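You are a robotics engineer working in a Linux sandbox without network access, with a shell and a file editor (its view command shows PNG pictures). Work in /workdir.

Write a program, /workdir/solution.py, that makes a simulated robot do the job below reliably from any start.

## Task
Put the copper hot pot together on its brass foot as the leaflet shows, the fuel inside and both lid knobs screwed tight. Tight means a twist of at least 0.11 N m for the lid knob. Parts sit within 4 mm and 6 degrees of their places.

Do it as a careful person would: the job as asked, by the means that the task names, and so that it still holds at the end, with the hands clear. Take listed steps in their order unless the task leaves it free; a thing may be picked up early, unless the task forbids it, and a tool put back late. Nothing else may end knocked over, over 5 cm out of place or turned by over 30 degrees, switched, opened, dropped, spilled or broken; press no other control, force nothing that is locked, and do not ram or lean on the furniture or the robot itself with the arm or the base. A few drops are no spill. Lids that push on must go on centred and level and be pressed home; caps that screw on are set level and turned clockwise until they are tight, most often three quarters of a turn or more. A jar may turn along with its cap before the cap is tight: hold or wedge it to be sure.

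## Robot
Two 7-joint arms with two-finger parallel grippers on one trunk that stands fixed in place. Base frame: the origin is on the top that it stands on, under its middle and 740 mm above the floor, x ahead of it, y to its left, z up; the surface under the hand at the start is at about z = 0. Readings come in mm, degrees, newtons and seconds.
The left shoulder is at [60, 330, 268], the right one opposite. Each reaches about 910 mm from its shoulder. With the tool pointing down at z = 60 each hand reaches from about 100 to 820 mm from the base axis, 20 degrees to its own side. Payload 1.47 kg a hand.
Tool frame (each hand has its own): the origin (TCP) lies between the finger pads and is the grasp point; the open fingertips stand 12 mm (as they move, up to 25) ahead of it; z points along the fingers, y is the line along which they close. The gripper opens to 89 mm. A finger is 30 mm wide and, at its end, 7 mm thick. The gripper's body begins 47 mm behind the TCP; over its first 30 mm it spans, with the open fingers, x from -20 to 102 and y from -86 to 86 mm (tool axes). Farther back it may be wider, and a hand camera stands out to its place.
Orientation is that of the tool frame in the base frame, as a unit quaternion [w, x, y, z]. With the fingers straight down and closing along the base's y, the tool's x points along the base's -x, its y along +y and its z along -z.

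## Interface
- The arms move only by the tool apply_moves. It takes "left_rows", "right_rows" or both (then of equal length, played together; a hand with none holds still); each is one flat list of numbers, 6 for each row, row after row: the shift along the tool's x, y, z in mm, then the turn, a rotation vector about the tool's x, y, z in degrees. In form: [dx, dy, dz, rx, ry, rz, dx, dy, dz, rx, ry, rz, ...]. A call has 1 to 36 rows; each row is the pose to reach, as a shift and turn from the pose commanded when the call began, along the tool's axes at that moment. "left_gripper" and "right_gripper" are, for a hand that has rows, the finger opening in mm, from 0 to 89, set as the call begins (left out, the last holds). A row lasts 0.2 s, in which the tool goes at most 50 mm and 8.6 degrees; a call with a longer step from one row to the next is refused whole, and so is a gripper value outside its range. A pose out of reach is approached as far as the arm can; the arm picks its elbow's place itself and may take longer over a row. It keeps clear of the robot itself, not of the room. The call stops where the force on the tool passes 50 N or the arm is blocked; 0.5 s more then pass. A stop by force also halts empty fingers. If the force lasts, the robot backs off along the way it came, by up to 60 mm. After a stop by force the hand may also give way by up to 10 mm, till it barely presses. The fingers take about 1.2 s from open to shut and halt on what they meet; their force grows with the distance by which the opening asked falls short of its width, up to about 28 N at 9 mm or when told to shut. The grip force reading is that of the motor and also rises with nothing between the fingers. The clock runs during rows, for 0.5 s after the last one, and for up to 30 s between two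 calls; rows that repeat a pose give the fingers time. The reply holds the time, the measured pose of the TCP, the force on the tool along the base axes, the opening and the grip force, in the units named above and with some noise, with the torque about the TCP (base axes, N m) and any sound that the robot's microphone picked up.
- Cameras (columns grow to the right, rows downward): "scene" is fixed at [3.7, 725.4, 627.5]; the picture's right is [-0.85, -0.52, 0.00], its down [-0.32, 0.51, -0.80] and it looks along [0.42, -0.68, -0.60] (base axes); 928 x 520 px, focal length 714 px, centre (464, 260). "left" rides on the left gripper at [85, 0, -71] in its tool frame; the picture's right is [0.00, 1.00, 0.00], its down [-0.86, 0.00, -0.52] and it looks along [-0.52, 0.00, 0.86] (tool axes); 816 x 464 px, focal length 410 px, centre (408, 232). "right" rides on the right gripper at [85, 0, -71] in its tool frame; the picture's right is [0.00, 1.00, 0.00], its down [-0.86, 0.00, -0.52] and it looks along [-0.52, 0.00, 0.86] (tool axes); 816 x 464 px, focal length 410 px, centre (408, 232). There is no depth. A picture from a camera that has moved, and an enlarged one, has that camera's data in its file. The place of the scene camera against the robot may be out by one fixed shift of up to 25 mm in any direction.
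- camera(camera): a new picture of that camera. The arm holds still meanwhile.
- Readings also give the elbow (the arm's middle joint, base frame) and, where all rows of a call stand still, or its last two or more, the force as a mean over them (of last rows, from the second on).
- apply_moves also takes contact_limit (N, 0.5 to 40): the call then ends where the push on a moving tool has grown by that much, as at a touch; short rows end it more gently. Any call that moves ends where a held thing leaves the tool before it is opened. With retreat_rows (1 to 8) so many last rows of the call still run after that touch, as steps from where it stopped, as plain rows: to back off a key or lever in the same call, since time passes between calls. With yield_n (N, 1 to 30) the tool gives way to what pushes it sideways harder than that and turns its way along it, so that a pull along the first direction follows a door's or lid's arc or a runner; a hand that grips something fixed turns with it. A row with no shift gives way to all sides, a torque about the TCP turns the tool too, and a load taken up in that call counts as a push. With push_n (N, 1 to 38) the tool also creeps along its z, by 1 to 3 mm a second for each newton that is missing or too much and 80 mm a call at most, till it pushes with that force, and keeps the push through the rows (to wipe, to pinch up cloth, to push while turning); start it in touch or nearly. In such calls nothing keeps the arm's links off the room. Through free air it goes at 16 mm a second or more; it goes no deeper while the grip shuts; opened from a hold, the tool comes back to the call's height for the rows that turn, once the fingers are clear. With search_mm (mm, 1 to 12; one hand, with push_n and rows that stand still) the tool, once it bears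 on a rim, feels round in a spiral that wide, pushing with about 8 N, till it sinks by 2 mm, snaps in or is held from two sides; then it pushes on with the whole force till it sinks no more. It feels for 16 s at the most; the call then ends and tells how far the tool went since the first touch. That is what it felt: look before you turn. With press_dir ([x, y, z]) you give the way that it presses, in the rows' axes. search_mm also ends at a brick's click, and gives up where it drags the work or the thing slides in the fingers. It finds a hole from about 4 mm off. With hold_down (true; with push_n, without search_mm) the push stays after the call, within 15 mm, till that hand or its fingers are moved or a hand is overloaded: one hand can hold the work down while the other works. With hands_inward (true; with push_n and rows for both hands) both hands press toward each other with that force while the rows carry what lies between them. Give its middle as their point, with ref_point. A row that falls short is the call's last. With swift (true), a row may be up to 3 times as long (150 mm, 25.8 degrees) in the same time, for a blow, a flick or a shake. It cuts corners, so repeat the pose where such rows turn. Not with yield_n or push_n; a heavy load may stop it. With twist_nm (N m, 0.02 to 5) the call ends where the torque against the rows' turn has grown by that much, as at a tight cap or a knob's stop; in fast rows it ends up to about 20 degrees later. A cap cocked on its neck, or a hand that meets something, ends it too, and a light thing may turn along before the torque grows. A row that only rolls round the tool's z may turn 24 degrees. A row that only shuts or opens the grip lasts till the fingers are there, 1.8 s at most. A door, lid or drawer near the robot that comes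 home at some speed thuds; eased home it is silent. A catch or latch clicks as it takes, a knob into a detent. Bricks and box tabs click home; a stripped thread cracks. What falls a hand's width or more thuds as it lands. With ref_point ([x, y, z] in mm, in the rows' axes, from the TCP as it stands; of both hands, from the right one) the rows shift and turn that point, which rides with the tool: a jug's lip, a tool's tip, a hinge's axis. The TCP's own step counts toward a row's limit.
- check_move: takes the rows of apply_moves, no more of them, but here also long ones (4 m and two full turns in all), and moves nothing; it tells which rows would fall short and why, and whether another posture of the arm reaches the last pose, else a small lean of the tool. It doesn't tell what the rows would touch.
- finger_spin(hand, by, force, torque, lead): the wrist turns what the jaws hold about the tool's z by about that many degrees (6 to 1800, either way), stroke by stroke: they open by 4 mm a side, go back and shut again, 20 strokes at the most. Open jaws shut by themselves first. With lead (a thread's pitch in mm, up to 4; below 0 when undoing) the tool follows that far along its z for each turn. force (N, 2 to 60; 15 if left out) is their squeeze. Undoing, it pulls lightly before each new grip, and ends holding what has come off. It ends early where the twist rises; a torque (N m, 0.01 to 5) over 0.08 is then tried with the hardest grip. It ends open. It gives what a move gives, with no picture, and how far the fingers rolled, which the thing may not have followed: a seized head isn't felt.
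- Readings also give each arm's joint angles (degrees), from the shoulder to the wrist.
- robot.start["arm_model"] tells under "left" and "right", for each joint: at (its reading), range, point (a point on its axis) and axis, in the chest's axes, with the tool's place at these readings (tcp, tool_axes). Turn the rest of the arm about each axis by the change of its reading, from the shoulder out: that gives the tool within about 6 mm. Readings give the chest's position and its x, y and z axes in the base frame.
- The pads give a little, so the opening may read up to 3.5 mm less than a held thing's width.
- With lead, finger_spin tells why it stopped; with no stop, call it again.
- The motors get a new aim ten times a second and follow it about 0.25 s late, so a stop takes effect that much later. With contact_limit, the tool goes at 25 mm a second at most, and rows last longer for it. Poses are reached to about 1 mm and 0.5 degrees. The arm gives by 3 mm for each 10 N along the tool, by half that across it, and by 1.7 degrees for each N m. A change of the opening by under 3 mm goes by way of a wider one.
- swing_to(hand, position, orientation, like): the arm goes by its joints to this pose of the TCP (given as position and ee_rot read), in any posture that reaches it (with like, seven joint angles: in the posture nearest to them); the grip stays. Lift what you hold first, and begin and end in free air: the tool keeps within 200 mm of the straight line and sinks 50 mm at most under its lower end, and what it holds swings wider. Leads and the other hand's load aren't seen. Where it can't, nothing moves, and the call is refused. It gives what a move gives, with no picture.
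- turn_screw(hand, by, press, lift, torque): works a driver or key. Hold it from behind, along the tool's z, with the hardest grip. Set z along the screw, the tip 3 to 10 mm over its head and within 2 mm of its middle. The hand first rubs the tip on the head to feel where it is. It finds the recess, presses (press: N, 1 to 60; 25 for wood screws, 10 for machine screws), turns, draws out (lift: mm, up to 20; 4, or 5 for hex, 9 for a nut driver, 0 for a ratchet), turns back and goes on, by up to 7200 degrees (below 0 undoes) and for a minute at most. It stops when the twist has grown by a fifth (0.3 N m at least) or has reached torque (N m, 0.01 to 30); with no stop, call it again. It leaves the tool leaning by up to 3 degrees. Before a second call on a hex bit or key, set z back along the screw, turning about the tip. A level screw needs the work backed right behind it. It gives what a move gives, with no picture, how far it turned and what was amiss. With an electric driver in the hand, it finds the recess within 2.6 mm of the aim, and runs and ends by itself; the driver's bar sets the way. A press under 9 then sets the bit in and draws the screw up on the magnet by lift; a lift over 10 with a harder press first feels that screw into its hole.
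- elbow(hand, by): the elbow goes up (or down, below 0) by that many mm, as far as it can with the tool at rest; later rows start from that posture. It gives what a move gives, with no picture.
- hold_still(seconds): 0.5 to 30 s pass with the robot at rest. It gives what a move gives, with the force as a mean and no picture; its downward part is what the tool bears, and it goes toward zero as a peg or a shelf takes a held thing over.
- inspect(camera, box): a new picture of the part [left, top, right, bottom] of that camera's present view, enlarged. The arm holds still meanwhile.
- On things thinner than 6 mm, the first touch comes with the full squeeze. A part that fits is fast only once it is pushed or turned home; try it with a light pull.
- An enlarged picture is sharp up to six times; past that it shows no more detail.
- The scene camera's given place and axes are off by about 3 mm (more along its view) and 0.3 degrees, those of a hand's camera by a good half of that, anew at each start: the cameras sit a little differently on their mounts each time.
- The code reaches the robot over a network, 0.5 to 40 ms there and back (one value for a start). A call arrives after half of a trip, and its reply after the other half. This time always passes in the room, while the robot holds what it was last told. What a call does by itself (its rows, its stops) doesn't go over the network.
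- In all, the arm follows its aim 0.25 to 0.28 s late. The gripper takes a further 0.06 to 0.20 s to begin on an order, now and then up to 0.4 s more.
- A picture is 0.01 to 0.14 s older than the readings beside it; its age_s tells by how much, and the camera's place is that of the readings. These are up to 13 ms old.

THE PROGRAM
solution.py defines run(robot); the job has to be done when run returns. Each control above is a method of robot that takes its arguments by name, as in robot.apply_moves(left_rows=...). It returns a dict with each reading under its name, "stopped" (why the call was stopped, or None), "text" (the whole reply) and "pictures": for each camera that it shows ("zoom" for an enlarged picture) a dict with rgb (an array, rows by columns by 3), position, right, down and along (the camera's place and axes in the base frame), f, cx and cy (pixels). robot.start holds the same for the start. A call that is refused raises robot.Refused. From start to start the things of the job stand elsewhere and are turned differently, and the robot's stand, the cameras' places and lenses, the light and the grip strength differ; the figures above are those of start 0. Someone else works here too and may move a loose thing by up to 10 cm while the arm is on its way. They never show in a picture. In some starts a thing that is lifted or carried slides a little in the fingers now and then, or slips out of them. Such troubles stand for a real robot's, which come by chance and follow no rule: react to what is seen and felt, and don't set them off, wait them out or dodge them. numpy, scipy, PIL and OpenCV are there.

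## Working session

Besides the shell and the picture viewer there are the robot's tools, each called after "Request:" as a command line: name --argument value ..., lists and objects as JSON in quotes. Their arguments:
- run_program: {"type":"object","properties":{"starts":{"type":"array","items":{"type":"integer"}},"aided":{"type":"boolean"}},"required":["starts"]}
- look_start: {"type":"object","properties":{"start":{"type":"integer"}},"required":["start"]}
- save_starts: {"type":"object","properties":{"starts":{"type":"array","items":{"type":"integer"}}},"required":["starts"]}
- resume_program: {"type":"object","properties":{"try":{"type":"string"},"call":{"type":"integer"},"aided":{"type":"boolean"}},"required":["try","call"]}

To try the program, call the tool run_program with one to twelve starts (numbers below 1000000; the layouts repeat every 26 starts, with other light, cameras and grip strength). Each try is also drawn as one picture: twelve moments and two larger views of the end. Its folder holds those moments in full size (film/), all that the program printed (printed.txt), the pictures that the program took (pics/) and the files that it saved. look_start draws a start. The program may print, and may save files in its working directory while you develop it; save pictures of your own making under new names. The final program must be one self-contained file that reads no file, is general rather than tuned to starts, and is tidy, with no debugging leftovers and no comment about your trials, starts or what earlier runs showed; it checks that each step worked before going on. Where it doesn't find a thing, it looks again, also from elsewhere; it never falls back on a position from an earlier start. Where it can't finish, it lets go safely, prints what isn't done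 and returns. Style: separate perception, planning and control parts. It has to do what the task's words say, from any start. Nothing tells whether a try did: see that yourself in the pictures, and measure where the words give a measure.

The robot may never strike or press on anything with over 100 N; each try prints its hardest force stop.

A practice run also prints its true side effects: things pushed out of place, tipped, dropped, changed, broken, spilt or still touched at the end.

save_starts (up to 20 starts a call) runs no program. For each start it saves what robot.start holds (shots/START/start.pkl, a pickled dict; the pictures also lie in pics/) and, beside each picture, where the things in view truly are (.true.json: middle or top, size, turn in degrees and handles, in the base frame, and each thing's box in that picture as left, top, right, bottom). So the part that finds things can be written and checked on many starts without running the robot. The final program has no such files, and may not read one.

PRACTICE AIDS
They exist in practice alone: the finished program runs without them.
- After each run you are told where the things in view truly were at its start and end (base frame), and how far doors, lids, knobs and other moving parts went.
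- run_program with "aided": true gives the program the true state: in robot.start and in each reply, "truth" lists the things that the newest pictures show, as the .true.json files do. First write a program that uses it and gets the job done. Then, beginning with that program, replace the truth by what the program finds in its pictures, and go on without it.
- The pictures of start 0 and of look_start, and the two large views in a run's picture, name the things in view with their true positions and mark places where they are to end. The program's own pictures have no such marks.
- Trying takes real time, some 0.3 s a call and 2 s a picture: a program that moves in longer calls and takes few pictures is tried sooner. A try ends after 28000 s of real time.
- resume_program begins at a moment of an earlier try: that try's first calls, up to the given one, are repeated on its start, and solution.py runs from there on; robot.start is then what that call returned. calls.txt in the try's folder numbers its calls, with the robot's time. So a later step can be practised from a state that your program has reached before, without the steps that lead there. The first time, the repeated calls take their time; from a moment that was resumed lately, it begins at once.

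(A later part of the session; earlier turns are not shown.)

```bash
cd /workdir && cat src/20_fit.py src/30_find.py
```

```text
# ======================================================================================
# Perception: pictures, and fitting rims to them
# ======================================================================================

def sample(image, pixels):
    """Bilinear look-up; zero outside the picture."""
    count = pixels.size // 2
    table = np.resize((pixels - 0.5).astype(np.float32), (count // 1024 + 1, 1024, 2))
    values = cv2.remap(image, table, None, cv2.INTER_LINEAR).reshape(-1, *image.shape[2:])
    return values[:count].reshape(pixels.shape[:-1] + image.shape[2:])


def hidden_by_body(points, eye, body):
    """Which sight lines cross the body: each is cut with the cones of its profile."""
    to_body = body.pose.inverse()
    start = to_body(points)
    length = np.linalg.norm(to_body(eye) - start, axis=1, keepdims=True)
    way = (to_body(eye) - start) / length
    r0, z0 = np.array(body.shape.profile, float).T
    r1, z1 = np.roll(r0, -1), np.roll(z0, -1)
    z1 = np.where(z1 == z0, z1 + 0.01, z1)
    slope = (r1 - r0) / (z1 - z0)
    radius, growth = r0 + slope * (start[:, 2:] - z0), slope * way[:, 2:]
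    a = (way[:, :2] ** 2).sum(1, keepdims=True) - growth ** 2
    b = (start[:, :2] * way[:, :2]).sum(1, keepdims=True) - radius * growth
    c = (start[:, :2] ** 2).sum(1, keepdims=True) - radius ** 2
    hidden = np.zeros(len(points), bool)
    with np.errstate(invalid="ignore", divide="ignore"):
        for sign in (1, -1):
            t = (sign * np.sqrt(b * b - a * c) - b) / a
            share = (start[:, 2:] + t * way[:, 2:] - z0) / (z1 - z0)
            hidden |= ((t > 0.8) & (t < length) & (share >= 0) & (share <= 1)).any(1)
    return hidden


def hidden_by_boxes(points, eye, boxes):
    way = (eye - points)[:, None] + 1e-9
    low, high = ((boxes[:, i] - points[:, None]) / way for i in (0, 1))
    enter, leave = np.minimum(low, high).max(2), np.maximum(low, high).min(2)
    return ((enter < leave) & (leave > 0) & (enter < 1)).any(1)


def edge_directions(along_x, along_y, floor):
    """Edges of a colour gradient as doubled-angle vectors, whose length levels off at 1."""
    xx, yy, xy = ((a * b).sum(2) for a, b in ((along_x, along_x), (along_y, along_y), (along_x, along_y)))
    return np.dstack([xx - yy, 2 * xy]) / (xx + yy + floor ** 2)[..., None]


def doubled(normals):
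    x, y = normals[..., 0], normals[..., 1]
    return np.stack([x * x - y * y, 2 * x * y], -1)


class View:
    """A hand camera's picture, with the hand as it stood."""

    def __init__(self, picture, mount, tool, opening):
        self.rgb = picture["rgb"]
        self.focal = picture["f"]
        self.centre = np.array([picture["cx"], picture["cy"]])
        self.size = np.array(self.rgb.shape[1::-1])
        self.camera = tool @ mount
        self.tool = tool
        self.opening = opening

    def project(self, points):
        local = (points - self.camera.p) @ self.camera.R
        return self.centre + self.focal * local[..., :2] / np.maximum(local[..., 2:], 1.0)

    def scale(self, point):
        """Pixels to a millimetre at that point."""
        return self.focal / max((point - self.camera.p) @ self.camera.axis, 1.0)

    def sees(self, points, bodies=()):
        pixels = self.project(points)
        seen = ((pixels > 4) & (pixels < self.size - 4)).all(1)
        to_tool = self.tool.inverse()
        seen &= ~hidden_by_boxes(to_tool(points), to_tool(self.camera.p), finger_boxes(self.opening))
        for body in bodies:
            seen &= ~hidden_by_body(points, self.camera.p, body)
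        return seen

    def normals(self, points, tangents):
        along = unit(self.project(points + 0.1 * tangents) - self.project(points))
        return np.stack([along[..., 1], -along[..., 0]], -1)

    @cached_property
    def tones(self):
        return cv2.GaussianBlur(np.sqrt(self.rgb.astype(np.float32) / 255), (0, 0), 1.0)

    @cached_property
    def gradient(self):
        return tuple(cv2.Sobel(self.tones, cv2.CV_32F, i, 1 - i, scale=1 / 8) for i in (1, 0))

    @cached_property
    def edge_floor(self):
        """The gradient that stands clear of this picture's grain."""
        along_x, along_y = (g[::3, ::3] for g in self.gradient)
        return max(0.003, 2.5 * float(np.median(np.sqrt((along_x ** 2 + along_y ** 2).sum(2)))))

    @cached_property
    def directions(self):
        return edge_directions(*self.gradient, self.edge_floor)

    @cached_property
    def tint(self):
        """Each pixel's colour against the mat's."""
        logs = np.log(cv2.GaussianBlur(self.rgb.astype(np.float32), (0, 0), 1.0) + 4)
        tint = cv2.transform(logs, np.array([[-1, 1, 0], [0, 1, -1], [1 / 3, 1 / 3, 1 / 3]]))
        some = tint[::4, ::4].reshape(-1, 3)
        mat = np.array([*MAT_CHROMA, np.median(some[:, 2])])
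        for window in (0.2, 0.12, 0.1):
            alike = np.linalg.norm(some[:, :2] - mat[:2], axis=1) < window
            if alike.sum() > 200:
                mat = np.median(some[alike], 0)
        return tint - mat.astype(np.float32)

    @cached_property
    def mat(self):
        """1 where the picture shows the bare mat."""
        return (np.hypot(self.tint[..., 0], self.tint[..., 1]) < 0.13).astype(np.float32)

    def nearest_edges(self, pixels, normals, reach):
        """The subpixel edge along each normal, and whether there is one."""
        steps = np.arange(-reach - 0.25, reach + 0.26, 0.25)
        line = pixels[:, None] + steps[:, None] * normals[:, None]
        along_x, along_y = (sample(g, line) for g in self.gradient)
        nx, ny = normals[:, None, :1], normals[:, None, 1:]
        across = np.linalg.norm(along_x * nx + along_y * ny, axis=2)
        askew = np.linalg.norm(along_x * ny - along_y * nx, axis=2)
        peak = np.zeros(across.shape, bool)
        peak[:, 1:-1] = (across[:, 1:-1] >= across[:, :-2]) & (across[:, 1:-1] > across[:, 2:])
        peak &= (across > 0.7 * self.edge_floor) & (askew < 0.5 * across)
        merit = peak * np.sqrt(across) * np.exp(-0.5 * (steps / (0.7 * reach)) ** 2)
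        return pixels + steps[merit.argmax(1)][:, None] * normals, peak.any(1)


def rim_points(shape):
    """Points and tangents on the shape's rims, in its own frame."""
    points, tangents = [], []
    for radius, height in shape.rims:
        angles = np.linspace(0, 360, int(np.clip(3 * radius, 48, 120)), endpoint=False)
        points.append(radius * heading(angles) + height * UP)
        tangents.append(heading(angles + 90))
    return np.concatenate(points), np.concatenate(tangents)


def visible_rims(view, shape, pose, others):
    points, tangents = rim_points(shape)
    seen = view.sees(pose(points), [Body(shape, pose), *others])
    return points[seen], tangents[seen]


@dataclass
class Fit:
    """A fitted pose; support is the share of the rim points in sight that lie on an edge."""
    pose: Pose
    support: float
    points: int


def best_shifts(view, shape, pose, others, shifts, step, count=1):
    """Those of the shifts, a few steps apart, that best lay the rims along the picture's edges."""
    points, tangents = visible_rims(view, shape, pose, others)
    if len(points) < 12:
        return []
    thin = slice(None, None, 1 + len(points) // 160)
    points, tangents = pose(points[thin]), tangents[thin] @ pose.R.T
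    blur = max(0.45 * step * view.scale(pose.p), 0.3)
    field = cv2.GaussianBlur(view.directions, (0, 0), blur)
    wanted = doubled(view.normals(points, tangents))
    scores = (sample(field, view.project(points + shifts[:, None])) * wanted).sum(2).mean(1)
    found = []
    for _ in range(count):
        best = scores.argmax()
        found.append((float(scores[best]), pose.shifted(shifts[best])))
        scores[np.linalg.norm(shifts - shifts[best], axis=1) < 2.5 * step] = -1
    return found


class RimEdges:
    """The picture's edges next to a part's rims; tells how far a pose lies off them."""

    def __init__(self, view, shape, pose, others, reach):
        points, tangents = visible_rims(view, shape, pose, others)
        self.view, self.in_sight = view, len(points)
        self.scale = view.scale(pose(UP * shape.height))
        self.points, self.edges, self.normals = points, np.zeros((0, 2)), np.zeros((0, 2))
        if len(points):
            normals = view.normals(pose(points), tangents @ pose.R.T)
            edges, found = view.nearest_edges(view.project(pose(points)), normals, max(reach * self.scale, 1.5))
            self.points, self.edges, self.normals = points[found], edges[found], normals[found]

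    def gaps(self, pose):
        return ((self.view.project(pose(self.points)) - self.edges) * self.normals).sum(1) / self.scale

    def hits(self, pose):
        return int((abs(self.gaps(pose)) < max(0.3, 0.8 / self.scale)).sum())


def refine(view, shape, pose, others, slack, frame=np.eye(3)):
    """Least-squares fit of the rims to the nearest edges.

    slack tells how freely the part may shift along, and turn about, each axis of frame.
    """
    slack = np.array(slack, float)
    free = slack > 0
    pivot = pose(UP * shape.height)

    def moved(values):
        change = np.zeros(6)
        change[free] = values
        return pose.turned(turn(frame @ change[3:]), pivot).shifted(frame @ change[:3])

    values = np.zeros(free.sum())
    for reach in (0.9, 0.7, 0.5, 0.5):
        edges = RimEdges(view, shape, moved(values), others, reach)
        if len(edges.points) < 12:
            return Fit(pose, 0.0, edges.in_sight)
        values = least_squares(lambda v: np.r_[edges.gaps(moved(v)) / 0.12, v / slack[free]],
                               values, loss="soft_l1", max_nfev=8).x
    return Fit(moved(values), edges.hits(moved(values)) / edges.in_sight, edges.in_sight)


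def best_fit(fits, pose):
    return max(fits, key=lambda fit: fit.support, default=Fit(pose, 0.0, 0))


def fit_standing(view, shape, guess, others=(), search=8.0, slack=(5, 5, 1, 0, 0, 0)):
    """Locate an upright part that stands within search of the guess."""
    step = max(search / 16, 0.5)
    fits = []
    for _, rough in best_shifts(view, shape, guess, others, grid(span(search, step), span(search, step), [0]), step, 3):
        near = grid(span(step + 0.5, 0.5), span(step + 0.5, 0.5), span(min(2 * slack[2], 3), 1.0))
        for _, close in best_shifts(view, shape, rough, others, near, 0.5):
            fits.append(refine(view, shape, close, others, slack))
    return best_fit(fits, guess)


def fit_held(view, shape, guess, others=(), search=3.0, swing=0.0):
    """Locate a part between the fingers, where it can slide along the pads and swing about them."""
    frame = view.tool.R
    pivot = view.tool(UP * (fingertip_reach(view.opening) - 5))
    shifts = grid(span(search, 0.75), span(0.75, 0.75), span(search, 0.75)) @ frame.T
    rough = [found for angle in span(swing, 3.0)
             for found in best_shifts(view, shape, guess.turned(turn(frame[:, 1] * angle), pivot), others, shifts, 0.75, 2)]
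    rough.sort(key=lambda found: -found[0])
    return best_fit([refine(view, shape, pose, others, (3, 1, 3, 2, 4, 0), frame) for _, pose in rough[:4]], guess)


def rod_outlines(view, rod, pose, yaws, bodies):
    """For each yaw of the part: pixels and normals of its two rods' outlines, and which are in sight."""
    turns = pose.R @ turn(np.add.outer(yaws, (0, 180)).reshape(-1, 1) * UP)
    middles = np.einsum("tij,pj->tpi", turns, rod.points) + pose.p
    tangents = unit(np.gradient(middles, axis=1))
    sideways = rod.radius * unit(np.cross(tangents, middles - view.camera.p))
    points = np.stack([middles + sideways, middles - sideways], 1).reshape(len(yaws), 2, -1, 3)
    tangents = np.stack([tangents, tangents], 1).reshape(points.shape)
    seen = view.sees(points.reshape(-1, 3), bodies).reshape(points.shape[:-1])
    return view.project(points), view.normals(points, tangents), seen


def fit_yaw(view, body, rod, others=(), search=90.0):
    """Turn a located part about its axis till its rods lie on the picture's edges."""
    yaws = span(search, 0.75)
    pixels, normals, seen = rod_outlines(view, rod, body.pose, yaws, [body, *others])
    agreement = (sample(view.directions, pixels) * doubled(normals)).sum(-1) * seen
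    yaw = yaws[(agreement.sum((1, 2)) / (seen.sum((1, 2)) + len(rod.points))).argmax()]
    scale = view.scale(body.pose.p)
    for reach in (1.2, 0.7, 0.5):
        pixels, normals, seen = rod_outlines(view, rod, body.pose, np.array([yaw, yaw + 0.1]), [body, *others])
        (here, beside), normals, seen = pixels[:, seen[0]], normals[0, seen[0]], seen[0]
        if len(here) < 8:
            return Fit(body.pose, 0.0, len(here))
        edges, found = view.nearest_edges(here, normals, max(reach * scale, 1.5))
        gaps, rates = ((edges - here) * normals).sum(1)[found], ((beside - here) * normals).sum(1)[found] / 0.1
        change = least_squares(lambda v: np.r_[gaps - rates * v[0], v], [0.0], loss="soft_l1", f_scale=0.2 * scale).x[0]
        yaw += change
    hits = (abs(gaps - rates * change) < max(0.4 * scale, 1.0)).sum()
    return Fit(body.pose @ upright([0, 0, 0], yaw), hits / len(here), len(here))


def fit_mount(views, body, poses, others, mount):
    """The camera's pose on the hand that makes several views of one standing part agree."""
    edges = [RimEdges(view, body.shape, pose, others, 0.5) for view, pose in zip(views, poses)]
    middle = np.mean([pose.p for pose in poses], 0)
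    height = body.pose.p[2] if body.pose.p[2] > 3 else 0.0

    def unpack(values):
        return mount @ Pose(values[:3], turn(values[3:6])), Pose([*values[6:], height], body.pose.R)

    def gaps(values):
        trial, pose = unpack(values)
        for view in views:
            view.camera = view.tool @ trial
        return np.concatenate([e.gaps(pose) / 0.3 for e in edges] + [values[:6] / (0.5, 0.5, 0.5, 0.05, 0.05, 0.05)])

    values = least_squares(gaps, np.r_[np.zeros(6), middle[:2]], loss="soft_l1").x
    fitted, pose = unpack(values)
    return fitted, pose.p, 0.3 * float(np.median(abs(gaps(values))))


# ======================================================================================
# Perception: finding parts on the table
# ======================================================================================

TABLE_LOW, TABLE_HIGH = np.array([-40.0, -560.0]), np.array([720.0, 860.0])


def likeness(view, shape, places):
    """How well each place shows the part's colour with bare mat all round it."""
    radius, height = shape.patch
    result = np.zeros(len(places))
    middles = places + height * UP
    pixels = view.project(middles)
    near = ((pixels > 0) & (pixels < view.size)).all(1) & (np.linalg.norm(middles - view.camera.p, axis=1) < 850)
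    places = places[near, None]
    pixels = view.project(places + circle(radius, height, 10))
    inside = ((pixels > 0) & (pixels < view.size)).all(2)
    colour = sample(view.tint, pixels).sum(1) / np.maximum(inside.sum(1), 1)[:, None]
    alike = np.exp(-0.5 * (((colour - shape.tint) / (0.16, 0.12, 0.3)) ** 2).sum(1))
    covered = (inside - sample(view.mat, pixels)).mean(1)
    around = sample(view.mat, view.project(places + circle(shape.radius + 9, height, 12))).mean(1)
    result[near] = alike * covered * around
    return result


def find_candidates(views, shape, taken=(), count=5):
    """Where the part may stand, as (merit, pose), the likeliest first."""
    step = min(shape.radius / 3, 7)
    places = grid(*(np.arange(low, high, step) for low, high in zip(TABLE_LOW, TABLE_HIGH)), [0])
    for body in taken:
        places = places[np.linalg.norm((places - body.pose.p)[:, :2], axis=1) > 0.7 * (body.shape.radius + shape.radius)]
    scores = np.array([likeness(view, shape, places) for view in views])
    merits = np.sort(scores, 0)[-2:].sum(0)
    search = 0.25 * shape.radius + 6
    shifts = grid(span(search, 1.5), span(search, 1.5), [0])
    candidates = []
    for _ in range(count):
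        best = merits.argmax()
        if merits[best] < 0.1:
            break
        found = [found for index in np.argsort(-scores[:, best])[:2] if scores[index, best] > 0.03
                 for found in best_shifts(views[index], shape, upright(places[best]), (), shifts, 1.5)]
        if found:
            candidates.append((merits[best] * max(edges for edges, _ in found), found[0][1]))
        merits[np.linalg.norm(places - places[best], axis=1) < 1.2 * shape.radius + 8] = 0
    return sorted(candidates, key=lambda candidate: -candidate[0])
```

```bash
cd /workdir && cat src/35_fallen.py src/40_plan.py
```

```text
# ======================================================================================
# Perception: parts that have fallen, in any pose
# ======================================================================================

def outline_points(shape, eye, spacing):
    """Points and tangents of the creases and contour lines that the shape turns to an eye in its own frame."""
    corners = np.array(shape.profile, float)
    sides = np.roll(corners, -1, 0) - corners
    points, tangents = [], []
    for (radius, height), before, side in zip(corners, np.roll(sides, 1, 0), sides):
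        if radius > 0 and unit(before) @ unit(side) < 0.82:
            angles = np.linspace(0, 360, int(2 * np.pi * radius / spacing) + 1, endpoint=False)
            points.append(radius * heading(angles) + height * UP)
            tangents.append(heading(angles + 90))
        cosine = (radius + side[0] / side[1] * (eye[2] - height)) / np.hypot(*eye[:2]) if side[1] > 0 else 1
        if abs(cosine) < 1:
            count = int(np.linalg.norm(side) / spacing) + 1
            for outward in heading(azimuth(eye) + np.degrees(np.arccos(cosine)) * np.array([1, -1])):
                along = side[0] * outward + side[1] * UP
                points.append(radius * outward + height * UP + (np.arange(count)[:, None] + 0.5) / count * along)
                tangents.append(np.tile(unit(along), (count, 1)))
    return np.concatenate(points), np.concatenate(tangents)


def visible_outline(view, body, spacing, others=None):
    """The part of the outline that the body itself does not hide, nor the others if they are given."""
    points, tangents = outline_points(body.shape, body.pose.inverse()(view.camera.p), spacing)
    points, tangents = body.pose(points), tangents @ body.pose.R.T
    seen = ~hidden_by_body(points, view.camera.p, body)
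    points, tangents = points[seen], tangents[seen]
    seen = np.ones(len(points), bool) if others is None else view.sees(points, others)
    return points[seen], tangents[seen], len(points)


def known_edges(view, bodies):
    """Which of the picture's edges the known bodies account for."""
    known = np.zeros_like(view.directions)
    for body in bodies:
        points, tangents, _ = visible_outline(view, body, 0.7, [other for other in bodies if other is not body])
        width = int(1.2 * view.scale(body.middle)) + 2
        for pixel, direction in zip(view.project(points).astype(int), doubled(view.normals(points, tangents))):
            cv2.circle(known, pixel.tolist(), width, direction.tolist(), -1)
    return (view.directions * known).sum(2) > 0.5 * np.linalg.norm(view.directions, axis=2)


class Evidence:
    """Several views of a place, and how well a part's outline lies on their edges."""

    def __init__(self, views, shape, others):
        self.views, self.shape, self.others = views, shape, others
        self.known = [known_edges(view, others)[..., None].astype(np.float32) for view in views]
        self.fields = []

    def blur(self, place, length):
        """Spread the edges over this length; in a coarse search those of other parts count less."""
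        doubt = np.float32(np.interp(length / self.shape.size, (0.01, 0.025), (0, 0.6)))
        self.fields = [cv2.GaussianBlur(view.directions * (1 - doubt * known), (0, 0), max(length * view.scale(place), 0.5))
                       for view, known in zip(self.views, self.known)]

    def scores(self, body, shifts, turns=None, others=None):
        """The score of the body after each of the shifts and turns about its middle."""
        total = np.zeros(len(shifts))
        for view, field in zip(self.views, self.fields):
            points, tangents, whole = visible_outline(view, body, self.shape.size / 5, others)
            wanted = doubled(view.normals(points, tangents))
            offsets = points - body.middle if turns is None else (points - body.middle) @ turns.transpose(0, 2, 1)
            pixels = view.project(offsets.astype(np.float32) + (body.middle + shifts[:, None]).astype(np.float32))
            total += np.einsum("spk,pk->s", sample(field, pixels), wanted) / ((len(points) + whole) / 2 + 15)
        return total / len(self.views)

    def support(self, body):
        """The share of the outline that lies on edges; less if the part's colour is not there."""
        hits, count, tints = 0, 0, []
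        faces = body.pose(self.shape.faces)
        for view in self.views:
            points, tangents, _ = visible_outline(view, body, self.shape.size / 15, self.others)
            if len(points):
                reach = max(0.7 * view.scale(body.middle), 1.0)
                hits += view.nearest_edges(view.project(points), view.normals(points, tangents), reach)[1].sum()
                count += len(points)
            tints += list(sample(view.tint, view.project(faces))[view.sees(faces, [body, *self.others])])
        off_colour = np.linalg.norm((np.median(tints, 0) - self.shape.tint)[:2]) if tints else 1
        return Fit(body.pose, hits / (count + 20) * np.interp(off_colour, (0.25, 0.45), (1, 0)), count)


def sphere(count):
    """Unit vectors spread evenly over all directions."""
    heights = np.linspace(1, -1, count)
    return np.sqrt(1 - heights ** 2)[:, None] * heading(137.508 * np.arange(count)) + heights[:, None] * UP


def lying_at(shape, middle, axis):
    axes = turn_between(UP, unit(axis + [1e-6, 0, 0]) * (-1 if shape.reversible and axis[2] < 0 else 1))
    return Body(shape, Pose(middle - shape.height / 2 * axes[:, 2], axes))


def rough_poses(evidence, place, reach):
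    """For each direction of the part's axis, its best places within reach: (score, body) pairs."""
    shape, others = evidence.shape, evidence.others
    step = shape.size / 6
    top = max([0] + [body.top for body in others]) + shape.size
    middles = [*place[:2], 0] + grid(span(reach, step), span(reach, step), np.arange(shape.height / 2, top, 1.5 * step))
    middles = middles[(np.linalg.norm((middles - place)[:, :2], axis=1) < reach) & (clearance(middles, others) < shape.size)]
    bare, alike = 0, 0
    for view in evidence.views:
        window, pixels = (int(shape.size * view.scale(place)) + 1,) * 2, view.project(middles)
        colour = np.exp(-0.5 * (((view.tint - shape.tint) / (0.22, 0.15, 0.4)) ** 2).sum(2)).astype(np.float32)
        bare = np.maximum(bare, sample(cv2.blur(view.mat, window), pixels))
        alike += sample(cv2.blur(colour, window), pixels) / len(evidence.views)
    middles = middles[[index for index in np.argsort(-alike * (bare < 0.9))[:6000] if bare[index] < 0.9 and alike[index] > 0.1]]
    evidence.blur(place, 0.5 * step)
    found = []
    for axis in sphere(140) if len(middles) else ():
        body = lying_at(shape, middles.mean(0), axis)
        chosen = middles[middles[:, 2] + body.bottom - body.middle[2] > -step]
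        if len(chosen):
            scores = evidence.scores(body, chosen - body.middle)
            found += [(scores[index], lying_at(shape, chosen[index], axis)) for index in np.argsort(-scores)[:2]]
    return found


def improved(evidence, body, spread, random):
    """The best of many poses round the body's that do not sink into anything, and its score."""
    shape = body.shape
    for _ in range(2):
        changes = random.normal(0, spread, (300, 6)) * np.linspace(0, 1, 300)[:, None] ** 0.5
        shifts, turns = changes[:, :3], turn(np.degrees(1.5 * changes[:, 3:] / shape.size))
        skins = (body.pose(shape.skin[::3]) - body.middle) @ turns.transpose(0, 2, 1) + body.middle + shifts[:, None]
        sunk = np.maximum(-clearance(skins, evidence.others).min(1) - 1.5 - spread, 0)
        scores = evidence.scores(body, shifts, turns, evidence.others) - 0.03 * sunk
        best = scores.argmax()
        body = lying_at(shape, body.middle + shifts[best], turns[best] @ body.pose.axis)
    return scores[best], body


def fit_fallen(views, shape, place, reach, others):
    """Locate a part that rests in any pose within reach of the place, from several views."""
    evidence, random = Evidence(views, shape, others), np.random.default_rng(0)
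    found = rough_poses(evidence, place, reach)
    for keep, spread in ((30, 0.1), (15, 0.065), (8, 0.04), (4, 0.025), (3, 0.013), (2, 0.007), (2, 0.004)):
        evidence.blur(place, 0.6 * spread * shape.size)
        bodies = [body for _, body in sorted(found, key=lambda entry: -entry[0])]
        alike = [body for body in bodies if body.pose.axis @ bodies[0].pose.axis > 0]
        flipped = [body for body in bodies if body not in alike]       # these share much of the outline
        found = [improved(evidence, body, spread * shape.size, random) for body in alike[:keep] + flipped[:keep]]
    fits = [evidence.support(body) for _, body in found]
    return max(fits, key=lambda fit: (fit.support - 0.42) * fit.points, default=Fit(upright(place), 0.0, 0))

# ======================================================================================
# Planning: the steps, the free room, grasps and paths
# ======================================================================================

@dataclass(frozen=True)
class Step:
    shape: Shape
    base: Shape             # the part that carries it
    seat: float             # height of its underside over that part's


KNOB_STEP = Step(KNOB, LID, 9.5)
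STEPS = (
    Step(CUP, FOOT, 6), Step(TABLET, CUP, 3), Step(STAND, FOOT, 6), Step(BOWL, STAND, 50),
    Step(CHIMNEY, BOWL, 62.3), Step(LID, BOWL, 50.2), KNOB_STEP, KNOB_STEP, Step(DAMPER, CHIMNEY, 62))


@dataclass(frozen=True)
class Grip:
    """How an upright part is taken to the pot."""
    width: float            # of the part where the fingers close on it
    tips: float             # height of the fingertips on the part
    floor: float = 2.0      # the lowest that the corner of a leaning finger may go
    lean: float = 20.0      # the most that the hand may lean
    offset: float = 0.0     # of the hand from the part's axis, along the closing line

    @property
    def open(self):
        return self.width + 16


GRIPS = {
    CUP: Grip(52, 12, floor=10.5), TABLET: Grip(39, 10.5), STAND: Grip(5, 42, offset=43),
    BOWL: Grip(41, 63.5, floor=63, lean=10), CHIMNEY: Grip(42.5, 52), LID: Grip(59, 20, floor=19.5, lean=10),
    KNOB: Grip(25, 10, lean=0), DAMPER: Grip(16, 17, floor=14.5)}


@dataclass(frozen=True)
class Hold:
    """How a part in any pose can be taken: the fingers close on this point of its section."""
    width: float
    radius: float
    height: float
    endwise: bool = False   # they close along its axis, not across it


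HOLDS = {
    CUP: (Hold(52, 0, 14), Hold(7.3, 22.4, 16), Hold(22, 20, 11, endwise=True)),
    TABLET: (Hold(39, 0, 9), Hold(17.4, 10, 8.7, endwise=True)),
    STAND: (Hold(5, 43, 48), Hold(5, 43, 10), Hold(58, 42, 29, endwise=True)),
    BOWL: (Hold(44, 0, 73), Hold(4, 78, 50)),
    CHIMNEY: (Hold(44.4, 0, 35), Hold(42, 0, 58), Hold(47.5, 0, 12), Hold(70, 19, 35, endwise=True)),
    LID: (Hold(59, 0, 27), Hold(9, 72, 5.5, endwise=True)),
    KNOB: (Hold(25, 0, 15), Hold(25, 3, 12.5, endwise=True)),
    DAMPER: (Hold(16, 0, 25), Hold(46, 0, 9.5))}

YAWS = np.arange(-180.0, 180.0, 15.0)
CLEARANCE = 16.0                            # of the hand and its load over what they pass
APPROACH = 90.0                             # the last, straight part of the way to a fallen part
TRUNK_ZONE = 260.0                          # nearer than this, the trunk is in the way of a leaning hand
WRIST_BACK, WRIST_INWARD = 247.0, 76.0      # from the TCP to the wrist's middle
LEANS = grid(np.arange(-50, 40, 5), (0, -35, 35))       # leans and rolls that the hand can take at the table


def tool_yaw(pose):
    return azimuth(pose.R[:, 1]) + 90


@lru_cache
def hand_points(opening, dense=False):
    """Points on the fingers, the palm, the camera and the wrist, in the tool frame."""
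    tip, inner = fingertip_reach(opening), opening / 2
    backs = (0, 5, 10, 15, 22, 30, 38, tip + 47) if dense else (0, 15, 38, tip + 47)
    outside = [(inner + np.interp(back, (0, 15, 38, tip + 47), (8, 15, 30, 42)), tip - back) for back in backs]
    inside = [(inner, tip - back) for back in (backs if dense else (0,))]
    fingers = [(x, side * y, z) for x in span(15.5, 7.75 if dense else 15.5) for side in (1, -1) for y, z in inside + outside]
    return np.concatenate([fingers, grid((-38, 0, 38), (-50, -17, 17, 50), [-77]), grid((55, 80, 106), (-20, 20), [-55]),
                           circle(50, -150, 8), circle(60, 40 - WRIST_BACK, 8)])


def envelope(shape):
    """Points under a part and round its top."""
    levels = ((0.3, 0), (0.7, 0), (1.05, 0), (1.05, shape.height))
    return np.concatenate([circle(share * shape.radius, height, 12) for share, height in levels])


class Room:
    """How high things may stand at each place: unknown ones as high as no picture saw past them."""
    CELL, CEILING, MARGIN = 8.0, 280.0, 8.0

    def __init__(self):
        axes = [np.arange(low, high, self.CELL) for low, high in zip(TABLE_LOW, TABLE_HIGH)]
        self.cells = grid(*axes, [0]).reshape(len(axes[0]), len(axes[1]), 3)
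        self.unseen = np.full(self.cells.shape[:2], self.CEILING)
        self.heights = self.unseen
        self.far_edge = TABLE_HIGH[0]       # of the mat; a wall may stand behind it

    def carve(self, view, bodies):
        """A sight line that ends on the mat or on a known body has run through free air."""
        clear = cv2.medianBlur(view.mat, 5)
        for body in bodies:
            outline = body.pose(np.concatenate([circle(body.shape.radius + 12, z, 16) for z in (0, body.shape.height)]))
            if ((outline - view.camera.p) @ view.camera.axis > 20).all():
                cv2.fillConvexPoly(clear, cv2.convexHull(view.project(outline).astype(np.int32)), 1.0)
        for height in np.arange(0, self.CEILING, 20):
            free = sample(clear, view.project(self.cells + height * UP)) > 0.99
            self.unseen[free] = np.minimum(self.unseen[free], height)
        self.heights = cv2.dilate(self.unseen, np.ones((3, 3)))
        self.far_edge = self.cells[self.heights == 0][:, 0].max(initial=560)

    def depths(self, points, bodies):
        """How far each point lies under the top of what stands at its place."""
        index = np.round((points[:, :2] - TABLE_LOW) / self.CELL).astype(int)
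        tops = self.heights[tuple(np.clip(index, 0, np.array(self.heights.shape) - 1).T)]
        for body in bodies:
            over = np.linalg.norm((points - body.middle)[:, :2], axis=1) < body.half_width + self.MARGIN
            if over.any():
                tops = np.maximum(tops, over * body.top)
        return tops - points[:, 2]

    def risk(self, points, bodies):
        """0 for points in free air, about 1 where several of them would hit something."""
        beyond = points[:, 0].max() - self.far_edge
        return float(np.clip(self.depths(points, bodies), 0, 15).sum()) / 60 + ramp(beyond, -50, -25)

    def free_places(self, shape, bodies):
        """Places on the mat that can take the part, and the room that is left round it at each."""
        free = np.array([self.depths(self.cells.reshape(-1, 3), bodies) <= 0], np.uint8).reshape(self.heights.shape)
        room = cv2.distanceTransform(np.pad(free, 1), cv2.DIST_L2, 5)[1:-1, 1:-1] * self.CELL - shape.size
        fits = room > min(25, room.max() - 8)
        return self.cells[fits], room[fits]


class Scene:
    """What stands where."""

    def __init__(self):
        self.room = Room()
        self.loose = []         # parts that are still to be fitted, where they were last seen
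        self.built = []         # the pot so far, from the foot up

    def part(self, shape):
        return next(body for body in self.built if body.shape is shape)

    def others(self, body=None):
        return [other for other in self.loose + self.built if other is not body]

    def around(self, place, body=None):
        return [other for other in self.others(body) if level_distance(other.middle, place) < 150 + other.shape.size]

    def near(self, body):
        return self.around(body.middle, body)

    def knobs(self):
        return [body for body in self.built if body.shape is KNOB]

    def seats(self, step):
        """Where the step's part may go; the yaw of a knob's seat points away from the chimney."""
        base = self.part(step.base).pose
        if step.shape is KNOB:
            return [upright(base(STUD_CIRCLE * heading(side)) + step.seat * UP, base.yaw + side) for side in (0, 180)]
        return [upright(base.p + step.seat * UP, base.yaw)]

    def target(self, step):
        """The seat, drawn a little toward the foot's axis so that errors do not add up."""
        seat = self.seats(step)[0].p
        inward = (self.part(FOOT).pose.p - seat) * (1, 1, 0)
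        return seat + unit(inward) * min(0.6 * np.linalg.norm(inward), 0.8)

    def seat(self, step, place):
        return min(self.seats(step), key=lambda seat: level_distance(seat.p, place))

    def is_seated(self, step, body):
        """Whether the part is on its seat; the tablet need only be in its cup, a knob over its stud."""
        seat = self.seat(step, body.pose.p).p
        play, height = (6 if step.shape is TABLET else 3.3), (5 if step.shape is KNOB else 2.5)
        return level_distance(body.pose.p, seat) < play and -2.8 < body.pose.p[2] - seat[2] < height and body.pose.tilt < 4.5


def ramp(value, easy, limit):
    return np.maximum(0.0, (value - easy) / (limit - easy)) ** 2


def strain(shoulder, places, axes):
    """0 for tool poses that the arm takes with ease, 1 about at its limits."""
    x, y, z = (places - WRIST_BACK * axes[..., 2] - shoulder).T
    stretch = np.hypot(np.hypot(x, y) - WRIST_INWARD, z)
    twist = abs(wrap(90 + np.degrees(np.arctan2(axes[..., 1, 1], axes[..., 0, 1]) - np.arctan2(y, x))))
    points = (axes @ hand_points(40).T + (places - shoulder)[..., None])[..., :2, :]
    gap = np.linalg.norm(points, axis=-2).min(-1)
    return ramp(stretch, 560, 650) + ramp(stretch, 165, 134) + ramp(twist, 120, 172) + ramp(gap, 120, 70)


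def grasp_pose(shape, pose, yaw, lean=0.0):
    """The tool's pose round an upright part."""
    grip, axes = GRIPS[shape], tool_down(yaw, lean)
    tips = max(grip.tips, grip.floor + 15 * abs(np.sin(np.radians(lean))))
    return Pose(pose.p + tips * UP + grip.offset * axes[:, 1] - fingertip_reach(grip.width) * axes[:, 2], axes)


def hold_poses(body, hold):
    """Places and axes of the tool, from about above, that close on a part in any pose, and how
    far off the middle of the pads each has it."""
    around, swing, side = grid(YAWS + azimuth(body.pose.R[2]), np.radians(YAWS), (1, -1)).T
    outward, along = (heading(around + by) @ body.pose.R.T for by in (0, 90))
    axis = np.broadcast_to(body.pose.axis, outward.shape)
    closing, third = (axis, outward) if hold.endwise else (outward, axis)
    closing, approach = side[:, None] * closing, np.cos(swing)[:, None] * third + np.sin(swing)[:, None] * along
    usable = (approach[:, 2] < -0.6) & (abs(closing[:, 2]) < 0.65) & ((side > 0) | (hold.radius > 0))
    axes = np.stack([np.cross(closing, approach), closing, approach], -1)[usable]
    contacts = body.pose(hold.height * UP) + hold.radius * outward[usable]
    pads = grid((0, -8, 8), [0], (-11, -5))
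    places = contacts - np.einsum("nij,pj->pni", axes, pads + fingertip_reach(hold.width) * UP)
    return places.reshape(-1, 3), np.tile(axes, (len(pads), 1, 1)), np.linalg.norm(pads - pads[0], axis=1).repeat(len(axes))


def righting(axes_in_hand):
    """The hand's axes that stand a part most nearly upright, and a cost for the tilt that is left."""
    options = np.array([tool_down(0, lean) @ turn([roll, 0, 0]) for lean, roll in LEANS])
    tilts = np.degrees(np.arccos(np.clip(axes_in_hand @ options[:, 2].T, -1, 1)))
    costs = 0.002 * tilts + 0.025 * np.maximum(tilts - 10, 0) + abs(LEANS) @ (0.001, 0.012)
    return options[costs.argmin(-1)], costs.min(-1)


def scraping(points, bodies):
    """0 for points clear of the bodies and the table, growing as more of them touch."""
    return 0.25 * np.clip(1.5 - clearance(points, bodies), 0, 3).sum(-1)


def viewpoint(point, distance, yaw):
    """The tool pose that has the point in the middle of the picture at that distance."""
    axes = tool_down(yaw)
    return Pose(point - axes @ CAMERA_MOUNT(distance * UP), axes)


def close_view(body, yaw):
    """A tool pose that shows the whole part, and the near side of a wide one."""
    point = np.array([*body.middle[:2], body.top]) + max(body.shape.radius - 45, 0) * heading(yaw)
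    return viewpoint(point, max(190, 3 * body.shape.radius), yaw)


def line_path(start, goal, step=45.0, turn_step=8.0):
    rotation = rotation_vector(goal.R @ start.R.T)
    count = int(max(1, np.ceil(np.linalg.norm(goal.p - start.p) / step), np.ceil(np.linalg.norm(rotation) / turn_step)))
    return [Pose(start.p + share * (goal.p - start.p), turn(share * rotation) @ start.R)
            for share in np.arange(1, count + 1) / count]


def even_path(poses, step, turn_step=8.0):
    """The way through these poses, in even steps."""
    fine = [pose for a, b in zip(poses, poses[1:]) for pose in line_path(a, b, step / 8, turn_step / 8)]
    path, last = [], poses[0]
    for pose, following in zip(fine, fine[1:]):
        ahead = last.inverse() @ following
        if np.linalg.norm(ahead.p) > step or np.linalg.norm(rotation_vector(ahead.R)) > turn_step:
            path.append(pose)
            last = pose
    return path + fine[-1:]


def arc_path(shoulder, start, goal, wrist, step=45.0, turn_step=7.5):
    """Poses that go round the arm's base, turning the wrist the way that stays in its range.

    wrist is about how far the hand is turned, at the start, from pointing its camera outward.
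    """
    ends = []
    for pose, near in ((start, wrist), (goal, 0.0)):
        bearing = azimuth(pose.p - shoulder)
        yaw = bearing + near + wrap(tool_yaw(pose) - bearing - near)
        lean = rotation_vector(tool_down(yaw).T @ pose.R)
        ends.append([level_distance(pose.p, shoulder), bearing, pose.p[2], yaw, *lean])
    first, last = np.array(ends)
    change = abs(last - first)
    length = np.linalg.norm([change[0], max(first[0], last[0]) * np.radians(change[1]), change[2]])
    count = int(max(1, np.ceil(length / step), np.ceil((change[3] + np.linalg.norm(change[4:])) / turn_step)))
    bounds = (max(start.p[0], goal.p[0], shoulder[0] + 390), np.inf)
    return [Pose([*np.minimum((shoulder + radius * heading(bearing))[:2], bounds), z], tool_down(yaw) @ turn(lean))
            for radius, bearing, z, yaw, *lean in np.linspace(first, last, count + 1)[1:]]


def route(shoulder, start, goal, wrist, room, points, bodies):
    """An arc to the goal, raised so that these points of the tool frame pass over everything."""
    arc = [start, *arc_path(shoulder, start, goal, wrist)]
    height = CLEARANCE + max(pose.p[2] + room.depths(pose(points), bodies).max() for pose in arc)
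    raised = [pose.shifted(max(height - pose.p[2], 0) * UP) for pose in arc]
    return line_path(start, raised[0]) + raised[1:] + line_path(raised[-1], goal)


def low_route(shoulder, start, goal, wrist, room, points, bodies):
    """A way for a load that goes round things rather than over them, so that it has not far to fall."""
    arc = [start, *arc_path(shoulder, start, goal, wrist, 12.0, 4.0)]
    places, axes = np.array([pose.p for pose in arc]), np.array([pose.R for pose in arc])
    offsets = np.einsum("tij,pj->tpi", axes, points)
    sideways = unit(np.cross(UP, goal.p - start.p))
    phase = np.linspace(0, np.pi, len(arc))[:, None]
    options = []
    for bow, wave in product(span(160, 32), span(50, 25)):
        way = places + (bow * np.sin(phase) + wave * np.sin(2 * phase)) * sideways
        swept = way[:, None] + offsets
        needed = way[:, 2] + room.depths(swept.reshape(-1, 3), bodies).reshape(len(arc), -1).max(1) + CLEARANCE
        steps = np.linalg.norm(np.diff(way[:, :2], axis=0, prepend=way[:1, :2]), axis=1)
        apart = abs(np.subtract.outer(steps.cumsum(), steps.cumsum()))
        way[:, 2] = (needed - 4 * np.maximum(apart - 12, 0)).max(1)
        effort = strain(shoulder, way, axes).max()
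        effort += ramp(swept[..., 0].max() - room.far_edge, -50, -25)
        options.append((steps @ (way[:, 2] + offsets[..., 2].min(1)) + 4000 * effort + abs(bow) + abs(wave), way))
    way = min(options, key=lambda option: option[0])[1]
    return even_path([start, *map(Pose, way, axes), goal], 30.0)
```

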